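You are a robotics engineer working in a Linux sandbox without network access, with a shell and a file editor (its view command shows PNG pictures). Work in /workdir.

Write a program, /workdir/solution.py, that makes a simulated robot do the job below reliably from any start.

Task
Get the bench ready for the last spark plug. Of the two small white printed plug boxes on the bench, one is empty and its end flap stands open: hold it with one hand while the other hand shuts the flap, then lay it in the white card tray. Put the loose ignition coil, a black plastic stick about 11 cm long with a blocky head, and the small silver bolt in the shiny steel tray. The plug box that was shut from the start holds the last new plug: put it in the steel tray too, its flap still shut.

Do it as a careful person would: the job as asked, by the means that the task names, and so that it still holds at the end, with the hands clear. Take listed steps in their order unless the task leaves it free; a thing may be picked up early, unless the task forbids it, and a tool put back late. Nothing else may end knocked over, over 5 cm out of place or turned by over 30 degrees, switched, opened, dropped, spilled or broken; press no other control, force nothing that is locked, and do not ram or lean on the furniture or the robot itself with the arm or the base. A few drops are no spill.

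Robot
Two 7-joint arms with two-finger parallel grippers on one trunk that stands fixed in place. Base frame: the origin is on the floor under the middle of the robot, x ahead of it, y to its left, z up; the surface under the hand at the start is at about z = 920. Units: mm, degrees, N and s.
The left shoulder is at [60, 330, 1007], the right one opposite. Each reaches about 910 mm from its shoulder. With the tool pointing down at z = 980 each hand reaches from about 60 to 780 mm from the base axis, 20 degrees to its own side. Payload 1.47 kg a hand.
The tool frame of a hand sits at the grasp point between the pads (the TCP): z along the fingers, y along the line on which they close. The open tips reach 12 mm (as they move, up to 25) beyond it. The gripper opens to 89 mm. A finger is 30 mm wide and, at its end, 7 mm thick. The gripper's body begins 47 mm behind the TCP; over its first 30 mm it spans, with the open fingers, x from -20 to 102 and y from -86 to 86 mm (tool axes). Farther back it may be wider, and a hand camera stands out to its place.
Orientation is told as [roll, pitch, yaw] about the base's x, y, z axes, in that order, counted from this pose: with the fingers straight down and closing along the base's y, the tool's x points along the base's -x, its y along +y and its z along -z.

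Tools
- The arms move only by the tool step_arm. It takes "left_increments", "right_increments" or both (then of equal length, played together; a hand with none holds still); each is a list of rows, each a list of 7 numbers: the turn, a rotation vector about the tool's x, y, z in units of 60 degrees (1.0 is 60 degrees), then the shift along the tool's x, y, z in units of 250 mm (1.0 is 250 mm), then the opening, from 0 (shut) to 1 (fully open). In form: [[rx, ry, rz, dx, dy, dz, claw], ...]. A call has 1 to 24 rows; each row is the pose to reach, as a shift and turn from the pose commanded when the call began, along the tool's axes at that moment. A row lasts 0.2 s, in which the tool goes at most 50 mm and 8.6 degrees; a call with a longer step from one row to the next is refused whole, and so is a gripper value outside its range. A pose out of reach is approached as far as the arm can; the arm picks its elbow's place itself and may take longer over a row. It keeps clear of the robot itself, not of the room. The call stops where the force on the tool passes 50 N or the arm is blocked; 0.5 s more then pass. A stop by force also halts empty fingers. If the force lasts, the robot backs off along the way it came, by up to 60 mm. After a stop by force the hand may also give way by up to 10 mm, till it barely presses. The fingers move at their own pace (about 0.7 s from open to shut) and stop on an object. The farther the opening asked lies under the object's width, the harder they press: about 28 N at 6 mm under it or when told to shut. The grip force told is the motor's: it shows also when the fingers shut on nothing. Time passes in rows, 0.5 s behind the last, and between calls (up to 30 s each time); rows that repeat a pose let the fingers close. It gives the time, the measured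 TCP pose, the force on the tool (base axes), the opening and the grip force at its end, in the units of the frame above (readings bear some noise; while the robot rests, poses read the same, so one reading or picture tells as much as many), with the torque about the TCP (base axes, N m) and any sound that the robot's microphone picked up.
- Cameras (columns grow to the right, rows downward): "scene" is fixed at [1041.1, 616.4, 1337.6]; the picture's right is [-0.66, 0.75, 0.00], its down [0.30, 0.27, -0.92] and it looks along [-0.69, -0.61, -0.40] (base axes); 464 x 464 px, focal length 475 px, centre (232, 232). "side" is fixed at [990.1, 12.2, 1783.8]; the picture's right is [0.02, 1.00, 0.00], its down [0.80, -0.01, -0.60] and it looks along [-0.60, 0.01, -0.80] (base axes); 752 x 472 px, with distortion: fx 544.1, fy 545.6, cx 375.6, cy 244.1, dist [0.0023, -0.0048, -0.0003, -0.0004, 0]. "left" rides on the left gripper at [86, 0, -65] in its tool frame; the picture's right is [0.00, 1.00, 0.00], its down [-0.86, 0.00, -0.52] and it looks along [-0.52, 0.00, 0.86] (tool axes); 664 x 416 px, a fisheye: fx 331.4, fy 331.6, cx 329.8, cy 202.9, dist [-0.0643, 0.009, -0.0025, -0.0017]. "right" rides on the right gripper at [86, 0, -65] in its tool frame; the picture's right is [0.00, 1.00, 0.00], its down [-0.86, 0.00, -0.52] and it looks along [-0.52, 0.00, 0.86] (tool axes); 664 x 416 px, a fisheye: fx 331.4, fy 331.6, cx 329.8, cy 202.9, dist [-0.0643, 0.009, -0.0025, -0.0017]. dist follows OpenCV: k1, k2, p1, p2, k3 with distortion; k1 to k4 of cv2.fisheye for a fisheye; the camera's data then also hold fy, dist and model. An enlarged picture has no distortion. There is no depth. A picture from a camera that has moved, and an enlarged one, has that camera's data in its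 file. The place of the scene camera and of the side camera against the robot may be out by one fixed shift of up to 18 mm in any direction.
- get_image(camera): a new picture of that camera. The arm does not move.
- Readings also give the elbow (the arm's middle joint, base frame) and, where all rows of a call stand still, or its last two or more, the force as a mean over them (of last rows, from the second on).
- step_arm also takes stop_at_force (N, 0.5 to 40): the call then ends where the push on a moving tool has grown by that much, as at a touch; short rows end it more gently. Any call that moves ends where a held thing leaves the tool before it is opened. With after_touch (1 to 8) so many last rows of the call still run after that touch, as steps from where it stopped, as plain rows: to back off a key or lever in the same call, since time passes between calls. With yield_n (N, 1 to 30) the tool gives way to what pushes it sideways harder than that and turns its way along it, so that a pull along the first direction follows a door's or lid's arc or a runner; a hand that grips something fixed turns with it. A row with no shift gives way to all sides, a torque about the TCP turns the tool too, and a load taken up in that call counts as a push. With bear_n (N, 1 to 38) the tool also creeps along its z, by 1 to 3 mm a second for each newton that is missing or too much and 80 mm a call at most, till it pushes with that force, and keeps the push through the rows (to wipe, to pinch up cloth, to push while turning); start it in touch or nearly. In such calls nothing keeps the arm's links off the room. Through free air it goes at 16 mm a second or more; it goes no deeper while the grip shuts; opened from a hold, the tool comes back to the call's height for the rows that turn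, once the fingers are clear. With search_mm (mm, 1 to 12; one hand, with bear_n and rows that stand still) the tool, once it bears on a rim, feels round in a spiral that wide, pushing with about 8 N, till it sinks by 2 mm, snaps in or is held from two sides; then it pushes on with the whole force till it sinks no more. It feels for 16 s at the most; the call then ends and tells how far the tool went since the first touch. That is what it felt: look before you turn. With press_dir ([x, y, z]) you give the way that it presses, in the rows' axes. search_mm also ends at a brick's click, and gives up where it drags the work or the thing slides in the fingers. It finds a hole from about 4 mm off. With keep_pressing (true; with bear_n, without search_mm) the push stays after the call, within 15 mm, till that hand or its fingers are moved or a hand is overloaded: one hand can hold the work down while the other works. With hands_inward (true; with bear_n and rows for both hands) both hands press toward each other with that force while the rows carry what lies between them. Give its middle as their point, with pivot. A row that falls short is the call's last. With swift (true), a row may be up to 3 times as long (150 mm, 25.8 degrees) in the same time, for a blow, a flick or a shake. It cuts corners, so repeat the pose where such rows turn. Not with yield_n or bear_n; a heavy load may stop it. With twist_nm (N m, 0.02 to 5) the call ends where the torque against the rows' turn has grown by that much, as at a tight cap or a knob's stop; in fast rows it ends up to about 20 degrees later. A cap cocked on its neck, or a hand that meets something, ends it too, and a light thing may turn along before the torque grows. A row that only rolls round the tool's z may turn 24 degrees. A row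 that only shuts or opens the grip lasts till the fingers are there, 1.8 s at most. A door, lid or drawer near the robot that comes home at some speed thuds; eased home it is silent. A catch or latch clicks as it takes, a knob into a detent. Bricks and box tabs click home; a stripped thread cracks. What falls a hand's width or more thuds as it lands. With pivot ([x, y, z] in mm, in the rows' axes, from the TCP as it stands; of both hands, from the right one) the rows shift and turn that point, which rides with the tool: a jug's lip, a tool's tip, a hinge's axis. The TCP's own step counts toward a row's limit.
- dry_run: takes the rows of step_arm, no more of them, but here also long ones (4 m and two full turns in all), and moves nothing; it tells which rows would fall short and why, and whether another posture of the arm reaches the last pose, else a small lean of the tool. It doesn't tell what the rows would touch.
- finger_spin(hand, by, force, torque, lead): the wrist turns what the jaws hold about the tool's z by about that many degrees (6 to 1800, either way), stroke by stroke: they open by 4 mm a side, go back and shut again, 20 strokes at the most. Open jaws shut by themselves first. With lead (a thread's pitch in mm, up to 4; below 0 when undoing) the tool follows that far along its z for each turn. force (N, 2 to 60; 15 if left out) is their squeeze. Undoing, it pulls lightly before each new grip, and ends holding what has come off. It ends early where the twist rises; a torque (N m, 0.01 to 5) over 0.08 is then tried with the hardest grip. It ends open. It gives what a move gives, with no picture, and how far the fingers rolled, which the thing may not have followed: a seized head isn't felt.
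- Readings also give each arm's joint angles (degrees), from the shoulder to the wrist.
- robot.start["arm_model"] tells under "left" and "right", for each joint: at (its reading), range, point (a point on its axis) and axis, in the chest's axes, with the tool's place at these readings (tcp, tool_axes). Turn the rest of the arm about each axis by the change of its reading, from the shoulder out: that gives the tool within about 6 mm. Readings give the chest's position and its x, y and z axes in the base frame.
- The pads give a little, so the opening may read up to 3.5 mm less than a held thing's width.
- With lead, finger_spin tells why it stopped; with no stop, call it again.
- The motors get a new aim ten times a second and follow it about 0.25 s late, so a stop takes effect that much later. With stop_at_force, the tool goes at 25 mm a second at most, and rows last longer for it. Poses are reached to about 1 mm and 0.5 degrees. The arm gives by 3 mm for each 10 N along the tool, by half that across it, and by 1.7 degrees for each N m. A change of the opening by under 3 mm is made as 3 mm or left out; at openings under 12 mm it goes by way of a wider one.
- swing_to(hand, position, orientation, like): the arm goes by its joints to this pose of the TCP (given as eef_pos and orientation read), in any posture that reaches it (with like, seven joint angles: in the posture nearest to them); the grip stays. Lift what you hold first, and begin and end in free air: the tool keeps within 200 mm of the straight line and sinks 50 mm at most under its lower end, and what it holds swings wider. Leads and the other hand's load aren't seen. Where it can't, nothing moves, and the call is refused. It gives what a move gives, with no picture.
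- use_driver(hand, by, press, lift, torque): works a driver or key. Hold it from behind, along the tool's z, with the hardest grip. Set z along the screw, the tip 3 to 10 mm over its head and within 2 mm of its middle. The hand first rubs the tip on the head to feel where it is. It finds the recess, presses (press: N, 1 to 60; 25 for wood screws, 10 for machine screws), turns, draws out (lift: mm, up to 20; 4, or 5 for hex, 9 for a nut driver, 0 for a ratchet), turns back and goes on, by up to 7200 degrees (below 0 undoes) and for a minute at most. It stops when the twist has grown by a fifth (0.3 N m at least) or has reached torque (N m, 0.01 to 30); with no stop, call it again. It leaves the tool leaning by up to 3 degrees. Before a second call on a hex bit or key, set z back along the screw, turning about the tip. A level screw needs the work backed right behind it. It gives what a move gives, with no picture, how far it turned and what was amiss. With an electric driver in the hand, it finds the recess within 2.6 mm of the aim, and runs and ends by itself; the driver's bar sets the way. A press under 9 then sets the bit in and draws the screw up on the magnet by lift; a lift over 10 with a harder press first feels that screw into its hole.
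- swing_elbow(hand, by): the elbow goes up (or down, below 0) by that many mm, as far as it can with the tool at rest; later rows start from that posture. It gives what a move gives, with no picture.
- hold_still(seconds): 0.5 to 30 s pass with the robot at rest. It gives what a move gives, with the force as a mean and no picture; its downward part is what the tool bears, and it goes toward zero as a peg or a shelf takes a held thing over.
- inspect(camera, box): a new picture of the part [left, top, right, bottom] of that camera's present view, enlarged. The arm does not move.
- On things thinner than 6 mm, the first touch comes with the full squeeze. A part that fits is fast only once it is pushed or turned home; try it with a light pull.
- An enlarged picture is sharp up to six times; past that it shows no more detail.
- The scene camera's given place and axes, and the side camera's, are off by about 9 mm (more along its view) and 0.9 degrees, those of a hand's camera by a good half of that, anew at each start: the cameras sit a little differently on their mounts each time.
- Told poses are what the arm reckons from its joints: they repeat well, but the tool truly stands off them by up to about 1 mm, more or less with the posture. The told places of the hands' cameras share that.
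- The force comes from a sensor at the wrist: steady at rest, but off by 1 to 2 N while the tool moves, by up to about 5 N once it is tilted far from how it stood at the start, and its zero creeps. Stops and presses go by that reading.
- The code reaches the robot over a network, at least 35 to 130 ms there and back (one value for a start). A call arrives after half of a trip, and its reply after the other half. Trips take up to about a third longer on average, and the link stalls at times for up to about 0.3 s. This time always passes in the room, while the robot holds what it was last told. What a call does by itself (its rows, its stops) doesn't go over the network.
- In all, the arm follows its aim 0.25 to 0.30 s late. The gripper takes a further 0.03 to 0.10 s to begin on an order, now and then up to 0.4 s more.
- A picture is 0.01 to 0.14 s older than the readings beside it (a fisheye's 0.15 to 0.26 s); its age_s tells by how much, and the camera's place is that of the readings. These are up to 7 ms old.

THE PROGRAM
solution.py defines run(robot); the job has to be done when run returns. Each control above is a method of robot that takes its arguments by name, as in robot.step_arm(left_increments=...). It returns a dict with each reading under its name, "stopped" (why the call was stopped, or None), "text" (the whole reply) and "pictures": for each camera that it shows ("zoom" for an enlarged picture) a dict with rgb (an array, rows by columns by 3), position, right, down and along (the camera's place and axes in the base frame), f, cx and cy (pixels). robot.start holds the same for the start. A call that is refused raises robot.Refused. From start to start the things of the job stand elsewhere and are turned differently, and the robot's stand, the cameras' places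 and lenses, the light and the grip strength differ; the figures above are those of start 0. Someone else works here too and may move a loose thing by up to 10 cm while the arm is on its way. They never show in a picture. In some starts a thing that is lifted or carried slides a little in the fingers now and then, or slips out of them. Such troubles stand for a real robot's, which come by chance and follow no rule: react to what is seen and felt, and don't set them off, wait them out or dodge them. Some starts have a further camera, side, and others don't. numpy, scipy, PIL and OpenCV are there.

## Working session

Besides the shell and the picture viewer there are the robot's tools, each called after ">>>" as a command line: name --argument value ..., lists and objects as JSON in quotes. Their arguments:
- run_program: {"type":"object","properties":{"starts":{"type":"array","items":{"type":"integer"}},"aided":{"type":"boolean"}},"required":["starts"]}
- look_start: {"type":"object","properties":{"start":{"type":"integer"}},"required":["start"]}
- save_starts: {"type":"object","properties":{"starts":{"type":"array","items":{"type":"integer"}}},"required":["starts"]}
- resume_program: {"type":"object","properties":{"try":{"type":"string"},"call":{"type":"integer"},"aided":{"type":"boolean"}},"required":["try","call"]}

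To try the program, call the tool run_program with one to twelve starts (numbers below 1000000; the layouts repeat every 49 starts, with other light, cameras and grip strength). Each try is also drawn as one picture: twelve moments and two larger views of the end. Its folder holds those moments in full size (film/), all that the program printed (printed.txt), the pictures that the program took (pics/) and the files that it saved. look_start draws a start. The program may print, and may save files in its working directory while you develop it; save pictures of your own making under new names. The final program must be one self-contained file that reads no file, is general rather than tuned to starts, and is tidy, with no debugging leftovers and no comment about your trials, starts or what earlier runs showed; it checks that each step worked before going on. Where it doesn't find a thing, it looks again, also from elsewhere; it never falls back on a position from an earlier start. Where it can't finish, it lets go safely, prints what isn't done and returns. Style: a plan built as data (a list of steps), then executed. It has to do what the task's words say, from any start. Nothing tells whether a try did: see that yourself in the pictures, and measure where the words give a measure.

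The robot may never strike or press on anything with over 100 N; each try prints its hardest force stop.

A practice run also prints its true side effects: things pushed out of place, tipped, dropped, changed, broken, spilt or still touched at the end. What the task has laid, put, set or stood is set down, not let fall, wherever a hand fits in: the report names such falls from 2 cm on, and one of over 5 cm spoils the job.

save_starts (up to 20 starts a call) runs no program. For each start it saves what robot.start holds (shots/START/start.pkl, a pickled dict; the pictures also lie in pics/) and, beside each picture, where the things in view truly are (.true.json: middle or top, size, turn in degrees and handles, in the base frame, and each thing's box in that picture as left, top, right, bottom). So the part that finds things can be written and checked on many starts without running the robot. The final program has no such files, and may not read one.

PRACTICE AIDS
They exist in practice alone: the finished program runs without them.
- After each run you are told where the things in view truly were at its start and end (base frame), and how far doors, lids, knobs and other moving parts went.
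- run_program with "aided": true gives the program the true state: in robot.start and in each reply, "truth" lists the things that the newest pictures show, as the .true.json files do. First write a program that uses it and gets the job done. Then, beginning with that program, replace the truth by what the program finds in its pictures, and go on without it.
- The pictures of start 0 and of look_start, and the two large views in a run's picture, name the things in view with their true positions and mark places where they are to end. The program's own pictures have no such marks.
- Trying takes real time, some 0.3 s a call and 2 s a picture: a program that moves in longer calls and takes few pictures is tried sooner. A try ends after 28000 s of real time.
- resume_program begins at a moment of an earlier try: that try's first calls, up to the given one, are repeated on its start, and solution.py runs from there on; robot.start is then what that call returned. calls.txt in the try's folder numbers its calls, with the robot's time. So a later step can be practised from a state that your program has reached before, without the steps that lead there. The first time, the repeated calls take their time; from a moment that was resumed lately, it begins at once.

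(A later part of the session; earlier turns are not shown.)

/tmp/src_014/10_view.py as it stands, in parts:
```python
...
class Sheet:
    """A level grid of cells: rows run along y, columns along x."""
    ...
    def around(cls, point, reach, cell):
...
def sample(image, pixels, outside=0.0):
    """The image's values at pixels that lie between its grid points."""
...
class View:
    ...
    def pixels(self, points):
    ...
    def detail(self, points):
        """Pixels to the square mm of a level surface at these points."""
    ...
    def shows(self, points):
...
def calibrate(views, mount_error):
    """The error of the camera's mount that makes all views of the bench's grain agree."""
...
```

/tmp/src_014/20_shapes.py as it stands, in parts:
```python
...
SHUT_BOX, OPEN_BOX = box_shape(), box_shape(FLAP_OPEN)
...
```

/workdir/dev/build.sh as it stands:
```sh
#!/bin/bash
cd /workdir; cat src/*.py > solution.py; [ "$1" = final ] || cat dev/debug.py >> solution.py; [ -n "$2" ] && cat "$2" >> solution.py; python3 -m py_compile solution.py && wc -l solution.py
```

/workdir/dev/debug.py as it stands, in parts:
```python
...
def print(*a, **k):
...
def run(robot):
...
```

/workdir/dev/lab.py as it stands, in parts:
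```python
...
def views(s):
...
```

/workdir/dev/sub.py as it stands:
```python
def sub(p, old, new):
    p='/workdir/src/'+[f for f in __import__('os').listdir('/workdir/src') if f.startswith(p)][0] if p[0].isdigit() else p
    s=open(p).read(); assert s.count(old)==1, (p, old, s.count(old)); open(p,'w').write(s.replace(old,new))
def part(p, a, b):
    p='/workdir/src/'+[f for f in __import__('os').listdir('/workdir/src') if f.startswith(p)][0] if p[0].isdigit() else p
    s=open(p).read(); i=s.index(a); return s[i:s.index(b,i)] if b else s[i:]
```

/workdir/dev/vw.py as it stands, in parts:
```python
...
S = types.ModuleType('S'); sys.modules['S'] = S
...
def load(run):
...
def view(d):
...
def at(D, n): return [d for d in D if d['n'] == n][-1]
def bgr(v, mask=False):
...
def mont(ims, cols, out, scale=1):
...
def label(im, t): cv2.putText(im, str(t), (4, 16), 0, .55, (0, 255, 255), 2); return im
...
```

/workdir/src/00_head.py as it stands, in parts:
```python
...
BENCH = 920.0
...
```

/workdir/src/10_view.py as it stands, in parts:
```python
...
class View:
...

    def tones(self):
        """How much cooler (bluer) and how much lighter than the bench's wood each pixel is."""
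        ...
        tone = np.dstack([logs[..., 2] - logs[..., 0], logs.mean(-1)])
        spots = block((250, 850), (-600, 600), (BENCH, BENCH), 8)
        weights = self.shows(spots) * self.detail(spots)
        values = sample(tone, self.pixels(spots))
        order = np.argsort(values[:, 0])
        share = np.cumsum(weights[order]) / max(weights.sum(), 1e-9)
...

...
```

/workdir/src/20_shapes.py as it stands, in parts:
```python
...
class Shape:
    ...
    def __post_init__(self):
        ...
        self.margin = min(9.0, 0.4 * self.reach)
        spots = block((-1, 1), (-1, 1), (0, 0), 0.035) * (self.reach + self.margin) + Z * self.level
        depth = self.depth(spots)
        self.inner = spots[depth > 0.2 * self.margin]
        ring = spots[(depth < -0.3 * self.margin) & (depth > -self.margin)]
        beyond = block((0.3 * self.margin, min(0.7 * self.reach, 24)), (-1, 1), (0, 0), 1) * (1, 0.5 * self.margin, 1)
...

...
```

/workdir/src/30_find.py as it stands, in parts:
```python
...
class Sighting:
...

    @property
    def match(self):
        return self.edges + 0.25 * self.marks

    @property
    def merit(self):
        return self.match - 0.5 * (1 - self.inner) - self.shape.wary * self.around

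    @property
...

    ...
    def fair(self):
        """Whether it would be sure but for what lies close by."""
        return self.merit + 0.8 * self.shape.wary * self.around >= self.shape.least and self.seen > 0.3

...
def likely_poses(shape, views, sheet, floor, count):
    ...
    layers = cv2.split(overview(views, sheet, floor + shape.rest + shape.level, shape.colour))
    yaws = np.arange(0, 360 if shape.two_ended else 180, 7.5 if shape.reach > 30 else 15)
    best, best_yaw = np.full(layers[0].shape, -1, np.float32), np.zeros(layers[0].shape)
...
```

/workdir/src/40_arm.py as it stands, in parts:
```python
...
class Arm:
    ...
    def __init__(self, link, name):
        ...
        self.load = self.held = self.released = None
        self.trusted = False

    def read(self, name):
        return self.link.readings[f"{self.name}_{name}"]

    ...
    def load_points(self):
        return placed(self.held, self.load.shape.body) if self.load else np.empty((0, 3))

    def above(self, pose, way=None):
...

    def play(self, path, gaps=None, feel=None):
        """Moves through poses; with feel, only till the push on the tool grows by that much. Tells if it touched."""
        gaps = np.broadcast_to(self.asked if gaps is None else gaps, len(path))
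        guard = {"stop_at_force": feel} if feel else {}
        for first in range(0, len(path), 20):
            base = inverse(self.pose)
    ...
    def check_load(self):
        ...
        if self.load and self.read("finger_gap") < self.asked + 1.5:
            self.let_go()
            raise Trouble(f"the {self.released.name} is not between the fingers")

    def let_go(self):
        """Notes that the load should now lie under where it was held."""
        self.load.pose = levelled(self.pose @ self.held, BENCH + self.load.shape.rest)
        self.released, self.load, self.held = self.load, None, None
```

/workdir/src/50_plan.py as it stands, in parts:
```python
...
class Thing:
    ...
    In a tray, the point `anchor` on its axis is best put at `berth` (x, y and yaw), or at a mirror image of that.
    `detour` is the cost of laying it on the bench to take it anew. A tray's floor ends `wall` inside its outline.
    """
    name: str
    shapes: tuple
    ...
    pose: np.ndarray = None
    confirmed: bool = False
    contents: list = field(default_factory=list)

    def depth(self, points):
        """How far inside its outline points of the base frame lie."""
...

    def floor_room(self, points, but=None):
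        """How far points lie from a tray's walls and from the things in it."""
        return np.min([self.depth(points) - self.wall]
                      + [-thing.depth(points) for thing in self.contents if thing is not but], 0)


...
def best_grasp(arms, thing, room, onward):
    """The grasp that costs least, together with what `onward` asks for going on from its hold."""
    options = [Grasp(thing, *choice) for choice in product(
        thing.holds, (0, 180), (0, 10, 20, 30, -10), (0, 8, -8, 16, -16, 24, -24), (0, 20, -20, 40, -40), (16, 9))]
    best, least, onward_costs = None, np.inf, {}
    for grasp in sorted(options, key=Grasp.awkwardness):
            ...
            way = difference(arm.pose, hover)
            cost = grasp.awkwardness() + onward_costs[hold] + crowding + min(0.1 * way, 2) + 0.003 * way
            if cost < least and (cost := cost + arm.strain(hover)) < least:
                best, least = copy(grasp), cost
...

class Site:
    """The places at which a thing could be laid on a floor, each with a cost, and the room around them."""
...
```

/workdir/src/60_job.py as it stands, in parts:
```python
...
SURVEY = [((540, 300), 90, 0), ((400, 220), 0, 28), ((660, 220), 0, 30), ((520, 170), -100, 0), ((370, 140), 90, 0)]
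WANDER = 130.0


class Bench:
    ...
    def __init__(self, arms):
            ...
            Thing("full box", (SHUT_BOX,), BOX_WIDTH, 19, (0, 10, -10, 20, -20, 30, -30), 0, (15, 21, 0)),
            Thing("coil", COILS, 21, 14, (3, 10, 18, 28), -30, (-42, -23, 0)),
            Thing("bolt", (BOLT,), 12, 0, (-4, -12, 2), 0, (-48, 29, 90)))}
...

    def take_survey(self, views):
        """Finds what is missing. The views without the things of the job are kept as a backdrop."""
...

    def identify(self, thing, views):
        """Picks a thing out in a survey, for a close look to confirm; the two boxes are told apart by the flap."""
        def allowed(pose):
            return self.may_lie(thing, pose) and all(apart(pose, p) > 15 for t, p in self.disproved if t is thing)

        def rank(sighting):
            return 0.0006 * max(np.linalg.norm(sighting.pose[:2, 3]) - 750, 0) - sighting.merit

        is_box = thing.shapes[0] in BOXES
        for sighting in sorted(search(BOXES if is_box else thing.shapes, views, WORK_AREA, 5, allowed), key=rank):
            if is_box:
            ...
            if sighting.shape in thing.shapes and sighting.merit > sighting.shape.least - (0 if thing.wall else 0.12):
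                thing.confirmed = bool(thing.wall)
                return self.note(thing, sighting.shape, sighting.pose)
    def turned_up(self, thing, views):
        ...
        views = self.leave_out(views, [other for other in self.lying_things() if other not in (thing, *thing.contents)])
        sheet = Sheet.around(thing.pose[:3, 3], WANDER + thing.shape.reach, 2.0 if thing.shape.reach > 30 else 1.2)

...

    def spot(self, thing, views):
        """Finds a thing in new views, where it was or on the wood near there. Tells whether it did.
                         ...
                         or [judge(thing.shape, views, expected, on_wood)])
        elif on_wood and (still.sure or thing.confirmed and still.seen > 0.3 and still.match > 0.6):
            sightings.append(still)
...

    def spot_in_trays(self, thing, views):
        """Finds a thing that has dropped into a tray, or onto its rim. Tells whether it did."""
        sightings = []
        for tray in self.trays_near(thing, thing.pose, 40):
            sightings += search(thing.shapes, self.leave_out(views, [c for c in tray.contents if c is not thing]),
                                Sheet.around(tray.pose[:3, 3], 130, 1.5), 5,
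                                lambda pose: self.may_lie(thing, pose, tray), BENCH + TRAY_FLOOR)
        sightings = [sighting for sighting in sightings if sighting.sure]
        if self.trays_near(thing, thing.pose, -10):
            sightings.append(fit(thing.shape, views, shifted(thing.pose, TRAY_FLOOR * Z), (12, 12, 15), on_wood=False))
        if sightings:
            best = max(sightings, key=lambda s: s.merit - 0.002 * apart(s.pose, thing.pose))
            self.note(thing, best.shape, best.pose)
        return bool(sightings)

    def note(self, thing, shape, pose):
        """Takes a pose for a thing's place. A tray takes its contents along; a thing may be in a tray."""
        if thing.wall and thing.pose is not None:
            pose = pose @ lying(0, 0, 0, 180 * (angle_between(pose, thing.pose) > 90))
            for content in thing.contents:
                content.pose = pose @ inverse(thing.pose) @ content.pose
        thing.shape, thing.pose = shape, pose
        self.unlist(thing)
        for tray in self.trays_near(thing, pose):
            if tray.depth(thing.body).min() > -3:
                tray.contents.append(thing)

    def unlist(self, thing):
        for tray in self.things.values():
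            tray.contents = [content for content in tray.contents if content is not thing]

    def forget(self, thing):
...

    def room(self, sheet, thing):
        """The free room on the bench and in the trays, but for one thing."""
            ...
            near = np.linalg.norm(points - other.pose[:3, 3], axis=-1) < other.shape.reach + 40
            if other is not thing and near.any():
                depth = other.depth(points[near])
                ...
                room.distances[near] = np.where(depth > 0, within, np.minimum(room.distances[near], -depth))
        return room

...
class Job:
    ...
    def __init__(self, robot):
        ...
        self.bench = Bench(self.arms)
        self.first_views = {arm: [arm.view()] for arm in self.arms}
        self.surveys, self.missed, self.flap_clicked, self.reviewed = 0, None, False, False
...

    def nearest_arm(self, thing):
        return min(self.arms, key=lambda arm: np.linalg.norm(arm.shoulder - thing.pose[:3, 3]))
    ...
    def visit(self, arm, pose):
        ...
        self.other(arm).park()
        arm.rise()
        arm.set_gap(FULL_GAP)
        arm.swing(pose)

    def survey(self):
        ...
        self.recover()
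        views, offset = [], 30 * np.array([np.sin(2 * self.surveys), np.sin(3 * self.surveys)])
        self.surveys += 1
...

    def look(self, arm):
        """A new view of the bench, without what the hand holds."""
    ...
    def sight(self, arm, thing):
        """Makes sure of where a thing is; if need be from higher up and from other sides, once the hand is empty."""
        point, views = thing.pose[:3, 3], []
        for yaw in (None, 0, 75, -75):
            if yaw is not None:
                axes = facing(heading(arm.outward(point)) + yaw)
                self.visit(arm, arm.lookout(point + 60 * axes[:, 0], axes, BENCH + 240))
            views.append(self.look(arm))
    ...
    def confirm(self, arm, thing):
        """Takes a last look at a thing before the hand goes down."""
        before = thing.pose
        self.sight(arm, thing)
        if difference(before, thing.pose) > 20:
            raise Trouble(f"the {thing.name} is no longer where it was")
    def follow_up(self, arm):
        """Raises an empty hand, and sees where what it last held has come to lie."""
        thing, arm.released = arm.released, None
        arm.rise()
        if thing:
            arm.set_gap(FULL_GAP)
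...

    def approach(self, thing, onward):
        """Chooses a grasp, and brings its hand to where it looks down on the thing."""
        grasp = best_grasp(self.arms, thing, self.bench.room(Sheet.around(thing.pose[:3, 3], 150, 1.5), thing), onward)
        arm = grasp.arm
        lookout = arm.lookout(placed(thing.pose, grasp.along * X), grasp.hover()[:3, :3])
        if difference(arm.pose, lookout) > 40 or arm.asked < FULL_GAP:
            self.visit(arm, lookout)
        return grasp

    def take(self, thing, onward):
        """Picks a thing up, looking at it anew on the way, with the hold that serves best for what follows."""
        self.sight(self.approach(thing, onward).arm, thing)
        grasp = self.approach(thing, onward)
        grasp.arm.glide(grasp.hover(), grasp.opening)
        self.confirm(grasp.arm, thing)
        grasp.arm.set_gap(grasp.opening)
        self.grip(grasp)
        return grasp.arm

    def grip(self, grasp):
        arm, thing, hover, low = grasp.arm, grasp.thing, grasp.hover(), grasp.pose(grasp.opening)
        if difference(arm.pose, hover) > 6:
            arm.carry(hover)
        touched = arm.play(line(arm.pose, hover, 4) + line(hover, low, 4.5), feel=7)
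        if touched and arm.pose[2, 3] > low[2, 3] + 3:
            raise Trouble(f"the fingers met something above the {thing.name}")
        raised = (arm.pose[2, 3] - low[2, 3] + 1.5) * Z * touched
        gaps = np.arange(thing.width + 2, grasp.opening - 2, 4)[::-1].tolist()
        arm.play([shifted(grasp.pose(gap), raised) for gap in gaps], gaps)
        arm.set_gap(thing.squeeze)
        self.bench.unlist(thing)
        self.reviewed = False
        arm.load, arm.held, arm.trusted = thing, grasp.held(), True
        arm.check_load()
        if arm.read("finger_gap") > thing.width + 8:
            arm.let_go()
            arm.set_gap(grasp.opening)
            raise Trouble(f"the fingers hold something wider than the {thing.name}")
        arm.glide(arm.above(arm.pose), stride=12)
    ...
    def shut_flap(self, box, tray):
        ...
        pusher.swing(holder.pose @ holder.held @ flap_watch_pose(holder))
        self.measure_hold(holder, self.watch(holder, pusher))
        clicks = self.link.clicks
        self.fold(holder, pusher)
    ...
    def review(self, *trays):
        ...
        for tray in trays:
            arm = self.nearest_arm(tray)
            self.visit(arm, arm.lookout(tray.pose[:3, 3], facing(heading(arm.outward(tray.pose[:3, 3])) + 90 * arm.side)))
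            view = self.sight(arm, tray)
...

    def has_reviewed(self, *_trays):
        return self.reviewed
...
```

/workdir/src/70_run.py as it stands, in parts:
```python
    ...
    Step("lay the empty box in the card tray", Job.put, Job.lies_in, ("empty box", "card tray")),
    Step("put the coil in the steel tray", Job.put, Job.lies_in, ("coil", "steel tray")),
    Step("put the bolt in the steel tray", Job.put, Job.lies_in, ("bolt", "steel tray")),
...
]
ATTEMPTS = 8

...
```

View /tmp/m.png

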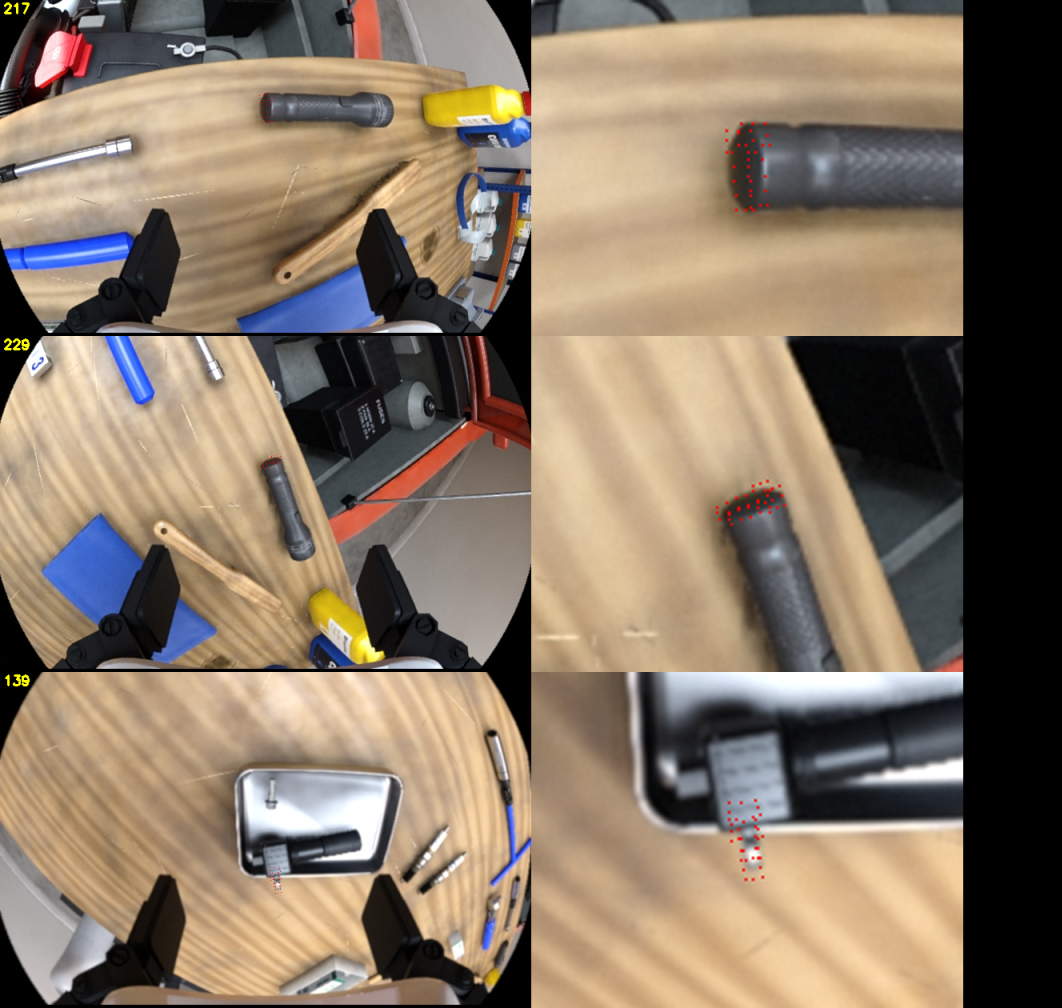

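```bash
cd /workdir && cat dev/ident.py; cat > dev/bolt.py <<'E'
import sys; sys.path.insert(0,'/workdir/dev')
from vw import *
import os
from multiprocessing import Pool
def far(v, pose):
    a=np.radians(np.arange(0,360,10)); out=[]
    pts=np.concatenate([np.c_[(15+d)*np.cos(a),(6+d)*np.sin(a),0*a] for d in (6,9,12,15)])
    return S.colour_evidence(S.clutter,v,pose,pts)
def light(v,pose):
    return np.mean([np.percentile(S.tones_at(x,pose[None],S.BOLT.inner)[0][...,1],75) for x in v])
def one(run):
    D=load(run); views=[view(d) for d in D if d['tag']=='look over the bench']
    t=np.array([d for d in D if 'coil bolt' in d['truth']][0]['truth']['coil bolt']['centre'])
    out=[]
    for g in S.search((S.BOLT,),views,S.WORK_AREA,5,lambda p:True):
        near=S.best_views(views,g.pose[:3,3]); true=np.linalg.norm(g.pose[:2,3]-t[:2])<10
        if true or g.merit>0.25: out.append(f"{run[4:]} {'TRUE ' if true else 'false'} M{g.merit:.2f} e{g.edges:.2f} in{g.inner:.2f} ar{g.around:.2f} far{far(near,g.pose):.2f} light{light(near,g.pose):.2f} {g.pose[:2,3].round()}")
    return out
if __name__=='__main__':
    runs=[r for r in sorted(os.listdir('/workdir/runs')) if r[:3] in sys.argv[1:]]
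    L=sum(Pool(4).map(one,runs),[])
    for l in sorted(L,key=lambda l:l.split()[1:3]): print(l)
E
nproc; python3 dev/bolt.py 016 017
```

```text
"""offline: run the survey identification on the views of earlier runs"""
import sys,os,time; sys.path.insert(0,'/workdir/dev')
from vw import *
from multiprocessing import Pool
TN = {'empty box': 'number 1 plug box', 'full box': 'number 3 plug box', 'coil': 'ignition coil', 'bolt': 'coil bolt', 'card tray': 'white card tray', 'steel tray': 'steel parts tray'}
def one(run):
    cv2.setNumThreads(1)
    D=load(run); ds=[d for d in D if d['n']>0 and d['tag']=='look over the bench']; vs=[view(d) for d in ds]
    class R: start=pickle.load(open('/workdir/shots/0/start.pkl','rb'))
    L=S.Link(R); B=S.Bench([S.Arm(L,n) for n in S.HANDS]); log=[]; f=S.search
    def g(*a,**k): r=f(*a,**k); log.append(r); return r
    S.search=g; t=time.process_time(); B.take_survey(vs); S.search=f; T=ds[-1]['truth']; out=f'{run} {time.process_time()-t:.0f}s'
    for (n,th),r in zip(B.things.items(),log):
        c=np.array(T[TN[n]]['centre'][:2]); e=np.linalg.norm(th.pose[:2,3]-c) if th.pose is not None else 999
        tr=[s.merit for s in r if np.linalg.norm(s.pose[:2,3]-c)<16]; fa=[s.merit for s in r if np.linalg.norm(s.pose[:2,3]-c)>=16]
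        out+=f" | {n[:5]} {'BAD' if e>14 else ''}{max(tr,default=0):.2f}/{max(fa,default=0):.2f}"
    room=S.Room.seen(vs,S.WORK_AREA); rgb=np.zeros((661,440,3),np.uint8); rgb[room.distances<0]=255
    return out,rgb[100:560,40:400]
if __name__=='__main__':
    runs=sorted(r for a in sys.argv[1:] for r in os.listdir('/workdir/runs') if r.startswith(a))
    res=Pool(os.cpu_count()).map(one,runs)
    for o,_ in res: print(o)
    mont([r[1] for r in res],7,'/tmp/m.png',.7)
2
start107 TRUE  M0.45 e0.57 in0.81 ar0.02 far0.00 light0.10 [356. 104.]
start117 TRUE  M0.47 e0.51 in0.99 ar0.03 far0.02 light0.21 [406. 104.]
start109 TRUE  M0.56 e0.58 in0.99 ar0.01 far0.00 light0.20 [406. 154.]
start113 TRUE  M0.57 e0.61 in0.97 ar0.02 far0.00 light0.16 [355. 103.]
start122 TRUE  M0.57 e0.59 in0.99 ar0.01 far0.00 light0.09 [355. 153.]
start102 TRUE  M0.59 e0.62 in0.98 ar0.02 far0.00 light0.11 [356. 155.]
start119 TRUE  M0.59 e0.62 in0.99 ar0.02 far0.00 light0.14 [356. 153.]
start108 TRUE  M0.60 e0.63 in0.98 ar0.02 far0.00 light0.09 [355. 204.]
start103 TRUE  M0.61 e0.65 in0.97 ar0.02 far0.00 light0.16 [356. 204.]
start111 TRUE  M0.61 e0.66 in0.97 ar0.03 far0.00 light0.11 [306. 104.]
start114 TRUE  M0.61 e0.65 in0.97 ar0.02 far0.00 light0.18 [355. 205.]
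start121 TRUE  M0.61 e0.64 in1.00 ar0.02 far0.00 light0.23 [355. 103.]
start104 TRUE  M0.62 e0.67 in0.98 ar0.03 far0.00 light0.07 [305. 204.]
start115 TRUE  M0.62 e0.66 in0.98 ar0.02 far0.00 light0.14 [354. 154.]
start112 TRUE  M0.63 e0.67 in0.97 ar0.02 far0.00 light0.12 [356. 155.]
start116 TRUE  M0.64 e0.66 in1.00 ar0.02 far0.00 light0.19 [304. 154.]
start105 TRUE  M0.65 e0.70 in0.98 ar0.03 far0.00 light0.14 [305. 205.]
start102 false M0.26 e0.67 in0.82 ar0.27 far0.12 light-1.06 [671. 159.]
start113 false M0.30 e0.71 in0.57 ar0.17 far0.22 light-1.28 [ 894. -530.]
start118 false M0.30 e0.67 in0.91 ar0.26 far0.05 light-0.19 [745. 486.]
start116 false M0.31 e0.72 in0.65 ar0.19 far0.32 light0.05 [899. 497.]
start102 false M0.32 e0.70 in0.63 ar0.17 far0.38 light-0.07 [950. 504.]
start109 false M0.32 e0.73 in0.35 ar0.07 far0.21 light-1.39 [ 941. -479.]
start108 false M0.33 e0.67 in0.98 ar0.27 far0.08 light-0.34 [789. 532.]
start105 false M0.34 e0.74 in0.86 ar0.27 far0.32 light-0.02 [ 478. -623.]
start122 false M0.35 e0.69 in0.99 ar0.28 far0.07 light-0.33 [789. 478.]
start113 false M0.36 e0.53 in1.00 ar0.14 far0.22 light-0.11 [ 446. -404.]
start107 false M0.37 e0.70 in0.52 ar0.07 far0.20 light-1.15 [ 890. -531.]
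start117 false M0.37 e0.72 in0.54 ar0.09 far0.22 light-1.20 [ 942. -526.]
start112 false M0.40 e0.76 in0.69 ar0.17 far0.39 light0.08 [950. 508.]
start122 false M0.40 e0.70 in0.79 ar0.16 far0.39 light-0.05 [950. 508.]
start114 false M0.42 e0.74 in0.91 ar0.23 far0.33 light-0.13 [ 532. -625.]
start119 false M0.42 e0.73 in0.60 ar0.09 far0.22 light-1.50 [ 890. -477.]
start105 false M0.43 e0.75 in0.78 ar0.18 far0.31 light-0.12 [ 610. -626.]
start111 false M0.43 e0.68 in0.99 ar0.20 far0.40 light0.38 [898. 460.]
start121 false M0.43 e0.73 in0.55 ar0.06 far0.20 light-1.22 [ 891. -531.]
start104 false M0.45 e0.78 in0.79 ar0.19 far0.38 light0.25 [902. 542.]
start113 false M0.46 e0.55 in0.93 ar0.04 far0.20 light0.50 [ 383. -532.]
start118 false M0.46 e0.69 in0.67 ar0.05 far0.19 light-1.14 [ 888. -477.]
start102 false M0.50 e0.70 in0.75 ar0.06 far0.20 light-1.27 [ 889. -476.]
start115 false M0.50 e0.70 in0.71 ar0.05 far0.20 light-1.28 [ 888. -477.]
start116 false M0.50 e0.69 in0.67 ar0.02 far0.19 light-1.15 [ 836. -478.]
start122 false M0.51 e0.70 in0.81 ar0.08 far0.20 light-1.19 [ 889. -478.]
start113 false M0.54 e0.61 in1.00 ar0.05 far0.42 light0.38 [ 399. -498.]
```

```bash
cd /workdir && dev/L 017_start116 98 128 a | sed 's/q \[[^]]*\]//' | grep "step_\|swing" | cut -c1-170; python3 - <<'E'
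import sys; sys.path.insert(0,'dev')
from vw import *
D=load('017_start116')
ims=[label(bgr(view(at(D,n))),n) for n in (92,112,120,123)]
mont(ims,2,'/tmp/m.png',0.9)
E
```

```text
[ 99 199.2]    step_ l 1 [426.2, 395.3, 1001.1]  gap 36.4 0.1 F [0, 0.1, -0.4]  
[100 202.7]    step_ l 14 [406.1, 368.5, 958.2]  gap 36.4 0.0 F [0.1, 0.3, 0.3]  
[101 204]    step_ l 3 [406.5, 367.4, 957.8]  gap 22.4 0.1 F [1.5, 1.3, 2.5]  
[102 205.6]    step_ l 1 [405.7, 367.5, 957.8]  gap 19.6 16.5 F [-1.1, 0, 5.3]  
[103 206.7]    step_ l 6 [415.6, 381.5, 978.9]  gap 14.0 0.0 F [-0.3, 0.1, 0.1] STOP row 3 (left hand): the held thing left the tool; the comman 
[104 208.3]    step_ l 5 [456.9, 438.1, 1070.1]  gap 14.0 0.1 F [0.2, -0.1, -0.2]  
[105 209.8]    step_ l 1 [456.7, 437.9, 1069.8]  gap 88.8 0.1 F [-0.1, -0.2, 0.1]  
[110 222.7]    step_ l 3 [427.3, 396.8, 1002]  gap 36.8 0.1 F [-0.1, -0.2, 0]  
[113 225.7]    step_ l 1 [424.9, 399.4, 1000.8]  gap 36.8 0.0 F [0, -0.4, 0]  
[114 229.1]    step_ l 14 [404.8, 371.2, 958.9]  gap 36.8 0.1 F [0.1, 0.2, -0.1]  
[115 230.5]    step_ l 3 [405, 371.7, 955.5]  gap 22.8 0.0 F [-0.1, 0, 0.1]  
[116 231.6]    step_ l 1 [405.2, 371.6, 956]  gap 21.2 26.9 F [0.2, -0.4, 0.7]  
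[117 233.4]    step_ l 6 [427, 404.2, 1004.7]  gap 20.4 24.4 F [0.2, 0.1, -2]  
[118 235.8]    step_ l 8 [343, 316.2, 1003.7]  gap 20.4 24.6 F [1.1, 0.1, -0.8]  
[121 238.6]    step_ l 2 [297, 291, 1003.3]  gap 20.0 24.8 F [0.6, 0.3, -1.3]  
[124 244.1]    step_ l 20 [296.6, 288.4, 964.1]  gap 20.0 24.0 F [0.9, 0.5, 0.4] STOP row 17 (left hand): the force on the tool changed by as muc 
[125 245.5]    step_ l 3 [296.6, 288.3, 964.2]  gap 26.4 0.1 F [0.1, 0.2, 0.1]  
[126 246.9]    step_ l 4 [297.1, 288.5, 1003.8]  gap 26.4 0.2 F [-0.1, 0.2, -0.2]  
[127 248.2]    step_ l 3 [310.1, 324.6, 1069]  gap 26.4 0.0 F [0.1, 0.2, -0.3]  
[128 249.6]    step_ l 1 [310.2, 324.5, 1069.1]  gap 88.4 0.1 F [0.1, 0.2, -0.3]  
```

View /tmp/m.png

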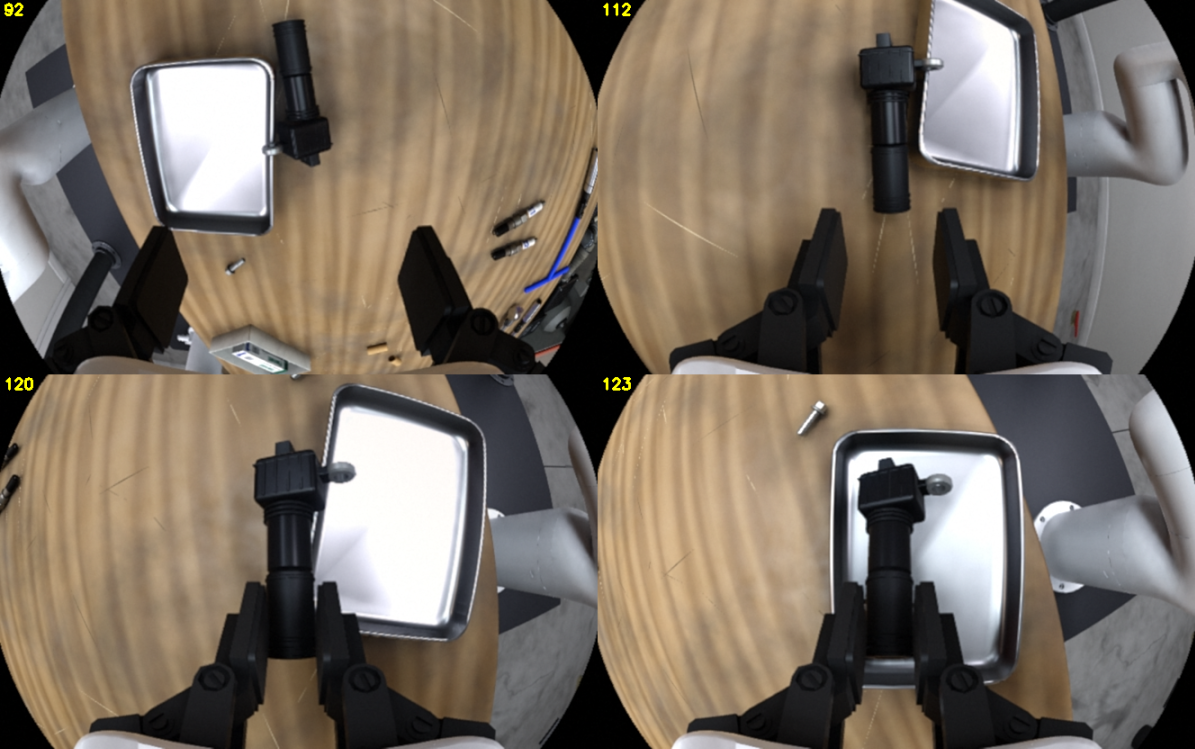

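```bash
cd /workdir && cp -r src /tmp/src_017 && python3 - <<'E'
exec(open('dev/sub.py').read())
# ---- view: dazzled
sub('10','''        spots = block((250, 850), (-600, 600), (BENCH, BENCH), 8)
        weights = self.shows(spots) * self.detail(spots)
        values = sample(tone, self.pixels(spots))
        order''','''        values, weights = self.over_bench(tone)
        order''')
sub('10','''    def tones(self):''','''    def over_bench(self, image):
        """An image's values all over the bench, each weighted by how well this view shows its place."""
        spots = block((250, 850), (-600, 600), (BENCH, BENCH), 8)
        return sample(image, self.pixels(spots)), self.shows(spots) * self.detail(spots)

    def is_dazzled(self):
        """Whether much of the bench is burnt out to white."""
        darkest, weights = self.over_bench(self.rgb.min(-1))
        return weights @ (darkest > 245) > 0.3 * weights.sum()

    def tones(self):''')
# ---- shapes
sub('20','''        spots = block((-1, 1), (-1, 1), (0, 0), 0.035) * (self.reach + self.margin) + Z * self.level
''','''        self.small = self.reach < 30
        surround = 18.0 if self.small else self.margin
        spots = block((-1, 1), (-1, 1), (0, 0), 0.035) * (self.reach + surround) + Z * self.level
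''')
sub('20','(depth > -self.margin)]','(depth > -surround)]')
sub('30','7.5 if shape.reach > 30 else 15','15 if shape.small else 7.5')
sub('30','''    @property
    def sure(self):
        return self.merit >= self.shape.least and self.seen > 0.3
''','''    @property
    def in_view(self):
        return self.seen > (0.7 if self.shape.small else 0.3)

    @property
    def sure(self):
        return self.in_view and self.merit >= self.shape.least
''')
sub('30','return self.merit + 0.8 * self.shape.wary * self.around >= self.shape.least and self.seen > 0.3','return self.in_view and self.merit + 0.8 * self.shape.wary * self.around >= self.shape.least')
# ---- arm
sub('40','''        self.trusted = False

    def read''','''        self.trusted = False
        self.dazzled = self.view().is_dazzled()

    def read''')
sub('40','''        return placed(self.held, self.load.shape.body) if self.load else np.empty((0, 3))
''','''        """Points that stand for the load, in the tool frame; one that may have slid hangs lower."""
        points = placed(self.held, self.load.shape.body) if self.load else np.empty((0, 3))
        return points if self.trusted else np.r_[points, points + 25 * Z]
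''')
sub('40','''    def play(self, path, gaps=None, feel=None):
        """Moves through poses; with feel, only till the push on the tool grows by that much. Tells if it touched."""
''','''    def play(self, path, gaps=None, feel=None, **guard):
        """Moves through poses; with feel, only till the push on the tool grows by that much. Tells if it touched."""
''')
sub('40','''        guard = {"stop_at_force": feel} if feel else {}
''','''        guard.update({"stop_at_force": feel} if feel else {})
''')
sub('40','''            self.let_go()
            raise Trouble(f"the {self.released.name} is not between the fingers")

    def let_go(self):
        """Notes that the load should now lie under where it was held."""
        self.load.pose = levelled(self.pose @ self.held, BENCH + self.load.shape.rest)
        self.released, self.load, self.held = self.load, None, None
''','''            self.let_go(dropped=True)
            raise Trouble(f"the {self.released.name} is not between the fingers")

    def let_go(self, dropped=False):
        """Notes that the load should now lie under where it was held."""
        thing = self.load
        thing.pose = levelled(self.pose @ self.held, BENCH + thing.shape.rest)
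        thing.fell_at = thing.pose if dropped else None
        self.released, self.load, self.held = thing, None, None
''')
# ---- plan
sub('50','''    `detour` is the cost of laying it on the bench to take it anew. A tray's floor ends `wall` inside its outline.
''','''    `detour` is the cost of laying it on the bench to take it anew. A tray's floor ends `wall` inside its outline.
    `fell_at` is where it last left the fingers, unless it was set down; `misses` counts the grips that failed.
''')
sub('50','''    confirmed: bool = False
''','''    confirmed: bool = False
    fell_at: np.ndarray = None
    misses: int = 0
''')
sub('50','''    def floor_room(self, points, but=None):
        """How far points lie from a tray's walls and from the things in it."""
        return np.min([self.depth(points) - self.wall]
                      + [-thing.depth(points) for thing in self.contents if thing is not but], 0)
''','''    def floor_room(self, points, *ignored):
        """How far points lie from a tray's walls and from the things in it."""
        return np.min([self.depth(points) - self.wall]
                      + [-thing.depth(points) for thing in self.contents if thing not in ignored], 0)

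    def has_room_for(self, thing):
        """Whether a thing over this tray's floor can lie there, rather than on the rim or on another large thing."""
        small = [content for content in self.contents if content.shape.small]
        return thing.shape.small or self.floor_room(thing.body, thing, *small).min() > -6
''')
sub('50','''        thing.holds, (0, 180), (0, 10, 20, 30, -10), (0, 8, -8, 16, -16, 24, -24), (0, 20, -20, 40, -40), (16, 9))]
''','''        thing.holds, (0, 180), (0, 10, 20, 30, -10), rolls, (0, 20, -20, 40, -40), (16, 9))]
''')
sub('50','''    options = [Grasp(thing, *choice)''','''    rolls = (0, 8, -8) if thing.shape.small else (0, 8, -8, 16, -16, 24, -24)
    options = [Grasp(thing, *choice)''')
sub('50','''            cost = grasp.awkwardness() + onward_costs[hold] + crowding + min(0.1 * way, 2) + 0.003 * way
''','''            cost = (grasp.awkwardness() + onward_costs[hold] + crowding + min(0.1 * way, 2) + 0.003 * way
                    + 6 * arm.dazzled)
''')
sub('50','''class Site:''','''def way_out(thing, room):
    """The shift along the ground that brings a thing into the freest room."""
    def freedom(shift):
        return (np.mean([np.minimum(room.at(thing.body + share * shift), 20) for share in (0.5, 1, 1)])
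                - 0.02 * np.linalg.norm(shift))

    return max((length * turn(Z, yaw)[:, 0] for length, yaw in product((20, 35, 50, 65), range(0, 360, 15))),
               key=freedom)


class Site:''')
# ---- bench
sub('60','(3, 10, 18, 28)','(3, 10, 16)')
sub('60',part('60','    def take_survey','    def identify'),'''    def was_bare(self, thing, pose):
        """Whether the backdrop shows nothing but wood where a thing would lie."""
        return colour_evidence(clutter, best_views(self.backdrop, pose[:3, 3]), pose, thing.shape.inner) < 0.4

    def take_survey(self, views):
        """Finds what is missing. Views in which all things of the job can be left out are kept as a backdrop."""
        self.outline = bench_outline(views)
        for thing in self.things.values():
            if thing.pose is None:
                self.identify(thing, views)
        if not any(thing.confirmed and thing.pose is None for thing in self.things.values()):
            self.backdrop, self.later_views = self.leave_out(views, self.lying_things()), []

''')
sub('60','''        """Picks a thing out in a survey, for a close look to confirm; the two boxes are told apart by the flap."""
        def allowed(pose):
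            return self.may_lie(thing, pose) and all(apart(pose, p) > 15 for t, p in self.disproved if t is thing)
''','''        """Picks a thing out in a survey, for a close look to confirm; the two boxes are told apart by the flap.

        A thing that was confirmed and has then gone missing cannot be what has lain elsewhere all along.
        """
        def allowed(pose):
            if thing.confirmed and not thing.wall:
                return self.may_lie(thing, pose) and self.was_bare(thing, pose)
            return self.may_lie(thing, pose) and all(apart(pose, p) > 15 for t, p in self.disproved if t is thing)
''')
sub('60','thing.confirmed = bool(thing.wall)','thing.confirmed |= bool(thing.wall)')
sub('60',part('60','        sheet = Sheet.around(thing.pose[:3, 3], WANDER','    def spot(self'),'''        sheet = Sheet.around(thing.pose[:3, 3], WANDER + thing.shape.reach, 1.2 if thing.shape.small else 2.0)
        sightings = search(thing.shapes, views, sheet, 3,
                           lambda pose: self.may_lie(thing, pose) and self.was_bare(thing, pose))
        return [sighting for sighting in sightings if sighting.fair and self.was_bare(thing, sighting.pose)]

''')
sub('60','thing.confirmed and still.seen > 0.3 and','thing.confirmed and still.in_view and')
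sub('60',part('60','    def spot_in_trays','    def unlist'),'''    def spot_in_trays(self, thing, views):
        """Finds a thing in a tray or on its rim, where it must be if it fell there. Tells whether it did."""
        last, leeway = (thing.pose, -10) if thing.fell_at is None else (thing.fell_at, 25)
        sightings, floor = [], BENCH + TRAY_FLOOR
        for tray in self.trays_near(thing, last, 40):
            found = search(thing.shapes, self.leave_out(views, [c for c in tray.contents if c is not thing]),
                           Sheet.around(tray.pose[:3, 3], 130, 1.5), 5,
                           lambda pose: self.may_lie(thing, pose, tray), floor)
            sightings += [sighting for sighting in found if sighting.sure]
        for tray in self.trays_near(thing, last, leeway):
            inward = unit(tray.pose[:3, 3] - last[:3, 3]) * max(22 - tray.depth(last[:3, 3]), 0)
            inside = levelled(shifted(last, inward), floor + thing.shape.rest)
            sightings.append(fit(thing.shape, views, inside, (12, 12, 15), on_wood=False))
        if sightings:
            best = max(sightings, key=lambda s: s.merit - 0.002 * apart(s.pose, last))
            self.note(thing, best.shape, best.pose)
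        return bool(sightings)

    def note(self, thing, shape, pose):
        """Takes a pose for a thing's place. A tray takes its contents along; a thing may be in a tray."""
        if thing.pose is not None and (thing.wall or shape is SHUT_BOX):
            pose = pose @ lying(0, 0, 0, 180 * (angle_between(pose, thing.pose) > 90))
        for content in thing.contents:
            content.pose = pose @ inverse(thing.pose) @ content.pose
        thing.shape, thing.pose = shape, pose
        self.unlist(thing)
        for tray in self.trays_near(thing, pose):
            if tray.has_room_for(thing):
                tray.contents.append(thing)

''')
sub('60',part('60','            if other is not thing and near.any():','        return room'),'''            if other in self.trays_near(thing, thing.pose):
                room.distances[near] = other.floor_room(points[near], thing)
            elif other is not thing:
                room.distances[near] = np.minimum(room.distances[near], -other.depth(points[near]))
''')
# ---- job
sub('60','''    def nearest_arm(self''','''    def eye(self, arm):
        """The arm whose camera serves an arm: its own, unless that alone is dazzled."""
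        return self.other(arm) if arm.dazzled and not self.other(arm).dazzled else arm

    def nearest_arm(self''')
sub('60',part('60','        views, offset = [], 30','    def look(self, arm)'),'''        views = {arm: [] for arm in self.arms}
        offset = 30 * np.array([np.sin(2 * self.surveys), np.sin(3 * self.surveys)])
        self.surveys += 1
        for near, (place, yaw, lean) in product((self.left, self.right), SURVEY):
            arm, point = self.eye(near), np.r_[(place + offset) * (1, near.side), BENCH]
            pose = frame(point + 300 * Z, facing(yaw * near.side, lean))
            if arm is not near:
                pose = arm.lookout(point, facing(heading(arm.outward(point)) + 180 * (yaw == 0)), BENCH + 280)
            if arm.posture(pose) is not None:
                self.visit(arm, pose)
                views[arm].append(arm.look())
        while self.first_views:
            arm, first = self.first_views.popitem()
            arm.mount_error = calibrate(views[arm] + [first], arm.mount_error)
        self.bench.take_survey(views[self.left] + views[self.right])

    def know(self, *things):
        for thing in things:
            if thing.pose is None and self.surveys < MOST_SURVEYS:
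                self.survey()
            if thing.pose is None:
                raise Trouble(f"the {thing.name} is not to be seen on the bench")

''')
sub('60','self.first_views = {arm: [arm.view()] for arm in self.arms}','self.first_views = {arm: arm.view() for arm in self.arms}')
sub('60','WANDER = 130.0\n','MOST_SURVEYS = 6\nWANDER = 130.0\n')
sub('60','''        point, views = thing.pose[:3, 3], []
        for yaw in (None, 0, 75, -75):
            if yaw is not None:
''','''        point, views = thing.pose[:3, 3], []
        arm, yaws = self.eye(arm), (None if self.eye(arm) is arm else 30, 0, 75, -75)
        for yaw in yaws:
            if yaw is not None:
''')
sub('60','''        """Takes a last look at a thing before the hand goes down."""
        before = thing.pose
        self.sight(arm, thing)
''','''        """Takes a last look at a thing before the hand goes down, if its own camera is of use."""
        before = thing.pose
        if self.eye(arm) is arm:
            self.sight(arm, thing)
''')
sub('60','''        thing, arm.released = arm.released, None
        arm.rise()
''','''        arm.rise()
        thing, arm.released = arm.released, None
''')
sub('60',part('60','    def approach','    def grip'),'''    def approach(self, thing, onward):
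        """Chooses a grasp, and brings its hand to where it looks down on the thing."""
        grasp = best_grasp(self.arms, thing, self.bench.room_around(thing), onward)
        arm = grasp.arm
        lookout = arm.lookout(placed(thing.pose, grasp.along * X), grasp.hover()[:3, :3])
        if difference(arm.pose, lookout) > 40 or arm.asked < FULL_GAP:
            self.visit(arm, lookout)
        return grasp

    def take(self, thing, onward):
        """Picks a thing up, looking at it anew on the way, with the hold that serves best for what follows."""
        self.sight(self.approach(thing, onward).arm, thing)
        grasp, room = self.approach(thing, onward), self.bench.room_around(thing)
        if grasp.crowding(room) + 10 * thing.misses > 25 or room.at(thing.body).min() < -2:
            self.draw_clear(grasp.arm, thing, way_out(thing, room))
            raise Trouble(f"the {thing.name} had first to be drawn clear of what lies by it")
        grasp.arm.glide(grasp.hover(), grasp.opening)
        self.confirm(grasp.arm, thing)
        grasp.arm.set_gap(grasp.opening)
        thing.misses += 1
        self.grip(grasp)
        thing.misses = 0
        return grasp.arm

    def draw_clear(self, arm, thing, shift):
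        """Presses the shut finger tips lightly on a thing and slides it along."""
        top = placed(thing.pose, thing.shape.top * Z) + 10 * unit(shift)
        high = arm.lookout(top, facing(heading(shift)), BENCH + 110)
        low = frame(top - (tip_reach(0) - 6) * high[:3, 2], high[:3, :3])
        arm.set_gap(0)
        arm.carry(high)
        arm.released, thing.misses = thing, 0
        if arm.play(line(high, low, 2.5), feel=3):
            arm.play(line(arm.pose, shifted(arm.pose, shift), 4), bear_n=6)
            self.bench.note(thing, thing.shape, shifted(thing.pose, shift))
        self.follow_up(arm)

''')
sub('60','''    def room(self, sheet, thing):''','''    def room_around(self, thing):
        return self.room(Sheet.around(thing.pose[:3, 3], 150, 1.5), thing)

    def room(self, sheet, thing):''')
sub('60','> thing.width + 8:','> thing.width + 2.5:')
sub('60','''        self.measure_hold(holder, self.watch(holder, pusher))
''','''        if not pusher.dazzled:
            self.measure_hold(holder, self.watch(holder, pusher))
''')
sub('60','''            arm = self.nearest_arm(tray)
''','''            arm = self.eye(self.nearest_arm(tray))
''')
sub('60','''    def has_reviewed''','''    def is_laid_in(self, thing, tray):
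        """Lies in the tray at the place chosen for it, so as to leave room for what follows."""
        return thing in tray.contents and thing.fell_at is None

    def has_reviewed''')
sub('70','Job.put, Job.lies_in, ("coil"','Job.put, Job.is_laid_in, ("coil"')
sub('70','ATTEMPTS = 8','ATTEMPTS = 10')
E
dev/build.sh && python3 dev/ident.py 016 017 | cut -c1-200
```

```text
1832 solution.py
016_start102 23s | steel 0.60/0.46 | card  0.53/0.05 | empty 0.59/0.65 | full  0.65/0.35 | coil 0.72/0.44 | bolt 0.59/0.29
016_start103 22s | steel 0.74/0.42 | card  0.54/-0.01 | empty 0.82/0.76 | full  0.76/0.36 | coil 0.78/0.39 | bolt 0.61/0.04
016_start104 22s | steel 0.72/0.44 | card  0.63/0.00 | empty 0.68/0.66 | full  0.66/0.37 | coil 0.78/0.39 | bolt 0.62/0.03
016_start105 23s | steel 0.73/0.59 | card  0.60/-0.09 | empty 0.86/0.78 | full  0.78/0.37 | coil 0.78/0.25 | bolt 0.65/0.19
016_start107 23s | steel 0.71/0.36 | card  0.58/0.11 | empty 0.73/0.67 | full  0.67/0.19 | coil 0.68/0.39 | bolt 0.46/0.17
016_start108 22s | steel 0.66/0.37 | card  0.57/0.05 | empty 0.75/0.70 | full  0.70/0.38 | coil 0.74/0.24 | bolt 0.60/0.32
016_start109 23s | steel 0.67/0.37 | card  0.50/-0.02 | empty 0.76/0.77 | full  0.77/0.33 | coil 0.80/0.32 | bolt 0.56/0.08
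016_start111 23s | steel 0.64/0.42 | card  0.56/-0.07 | empty 0.77/0.76 | full  0.76/0.31 | coil 0.75/0.44 | bolt 0.61/0.19
016_start112 23s | steel 0.71/0.41 | card  0.63/0.05 | empty 0.81/0.77 | full  0.77/0.37 | coil 0.72/0.45 | bolt 0.63/0.23
016_start113 23s | steel 0.64/0.37 | card  0.56/-0.08 | empty 0.78/0.69 | full  0.69/0.31 | coil 0.75/0.46 | bolt 0.57/0.26
016_start114 23s | steel 0.68/0.36 | card  0.60/0.01 | empty 0.73/0.67 | full  0.67/0.39 | coil 0.76/0.39 | bolt 0.61/0.07
016_start115 23s | steel 0.67/0.58 | card  0.54/-0.00 | empty 0.60/0.70 | full  0.70/0.37 | coil 0.72/0.44 | bolt 0.62/0.27
017_start116 24s | steel 0.75/0.44 | card  0.59/-0.12 | empty 0.76/0.78 | full  0.78/0.38 | coil 0.79/0.36 | bolt 0.64/0.28
017_start117 18s | steel 0.66/0.27 | card  0.46/0.00 | empty 0.59/0.74 | full  0.74/0.29 | coil 0.79/0.45 | bolt 0.47/0.24
017_start118 17s | steel BAD0.22/0.39 | card  0.63/0.13 | empty 0.66/0.68 | full  0.68/0.24 | coil 0.65/0.45 | bolt BAD0.00/0.29
017_start119 24s | steel 0.73/0.36 | card  0.43/0.01 | empty 0.83/0.74 | full  0.74/0.37 | coil 0.74/0.30 | bolt 0.59/0.21
017_start121 17s | steel 0.68/0.34 | card  0.42/-0.20 | empty 0.67/0.77 | full  0.77/0.33 | coil 0.75/0.37 | bolt 0.61/0.24
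017_start122 17s | steel 0.57/0.48 | card  0.53/-0.01 | empty 0.75/0.72 | full  0.72/0.37 | coil 0.66/0.44 | bolt 0.57/0.34
```

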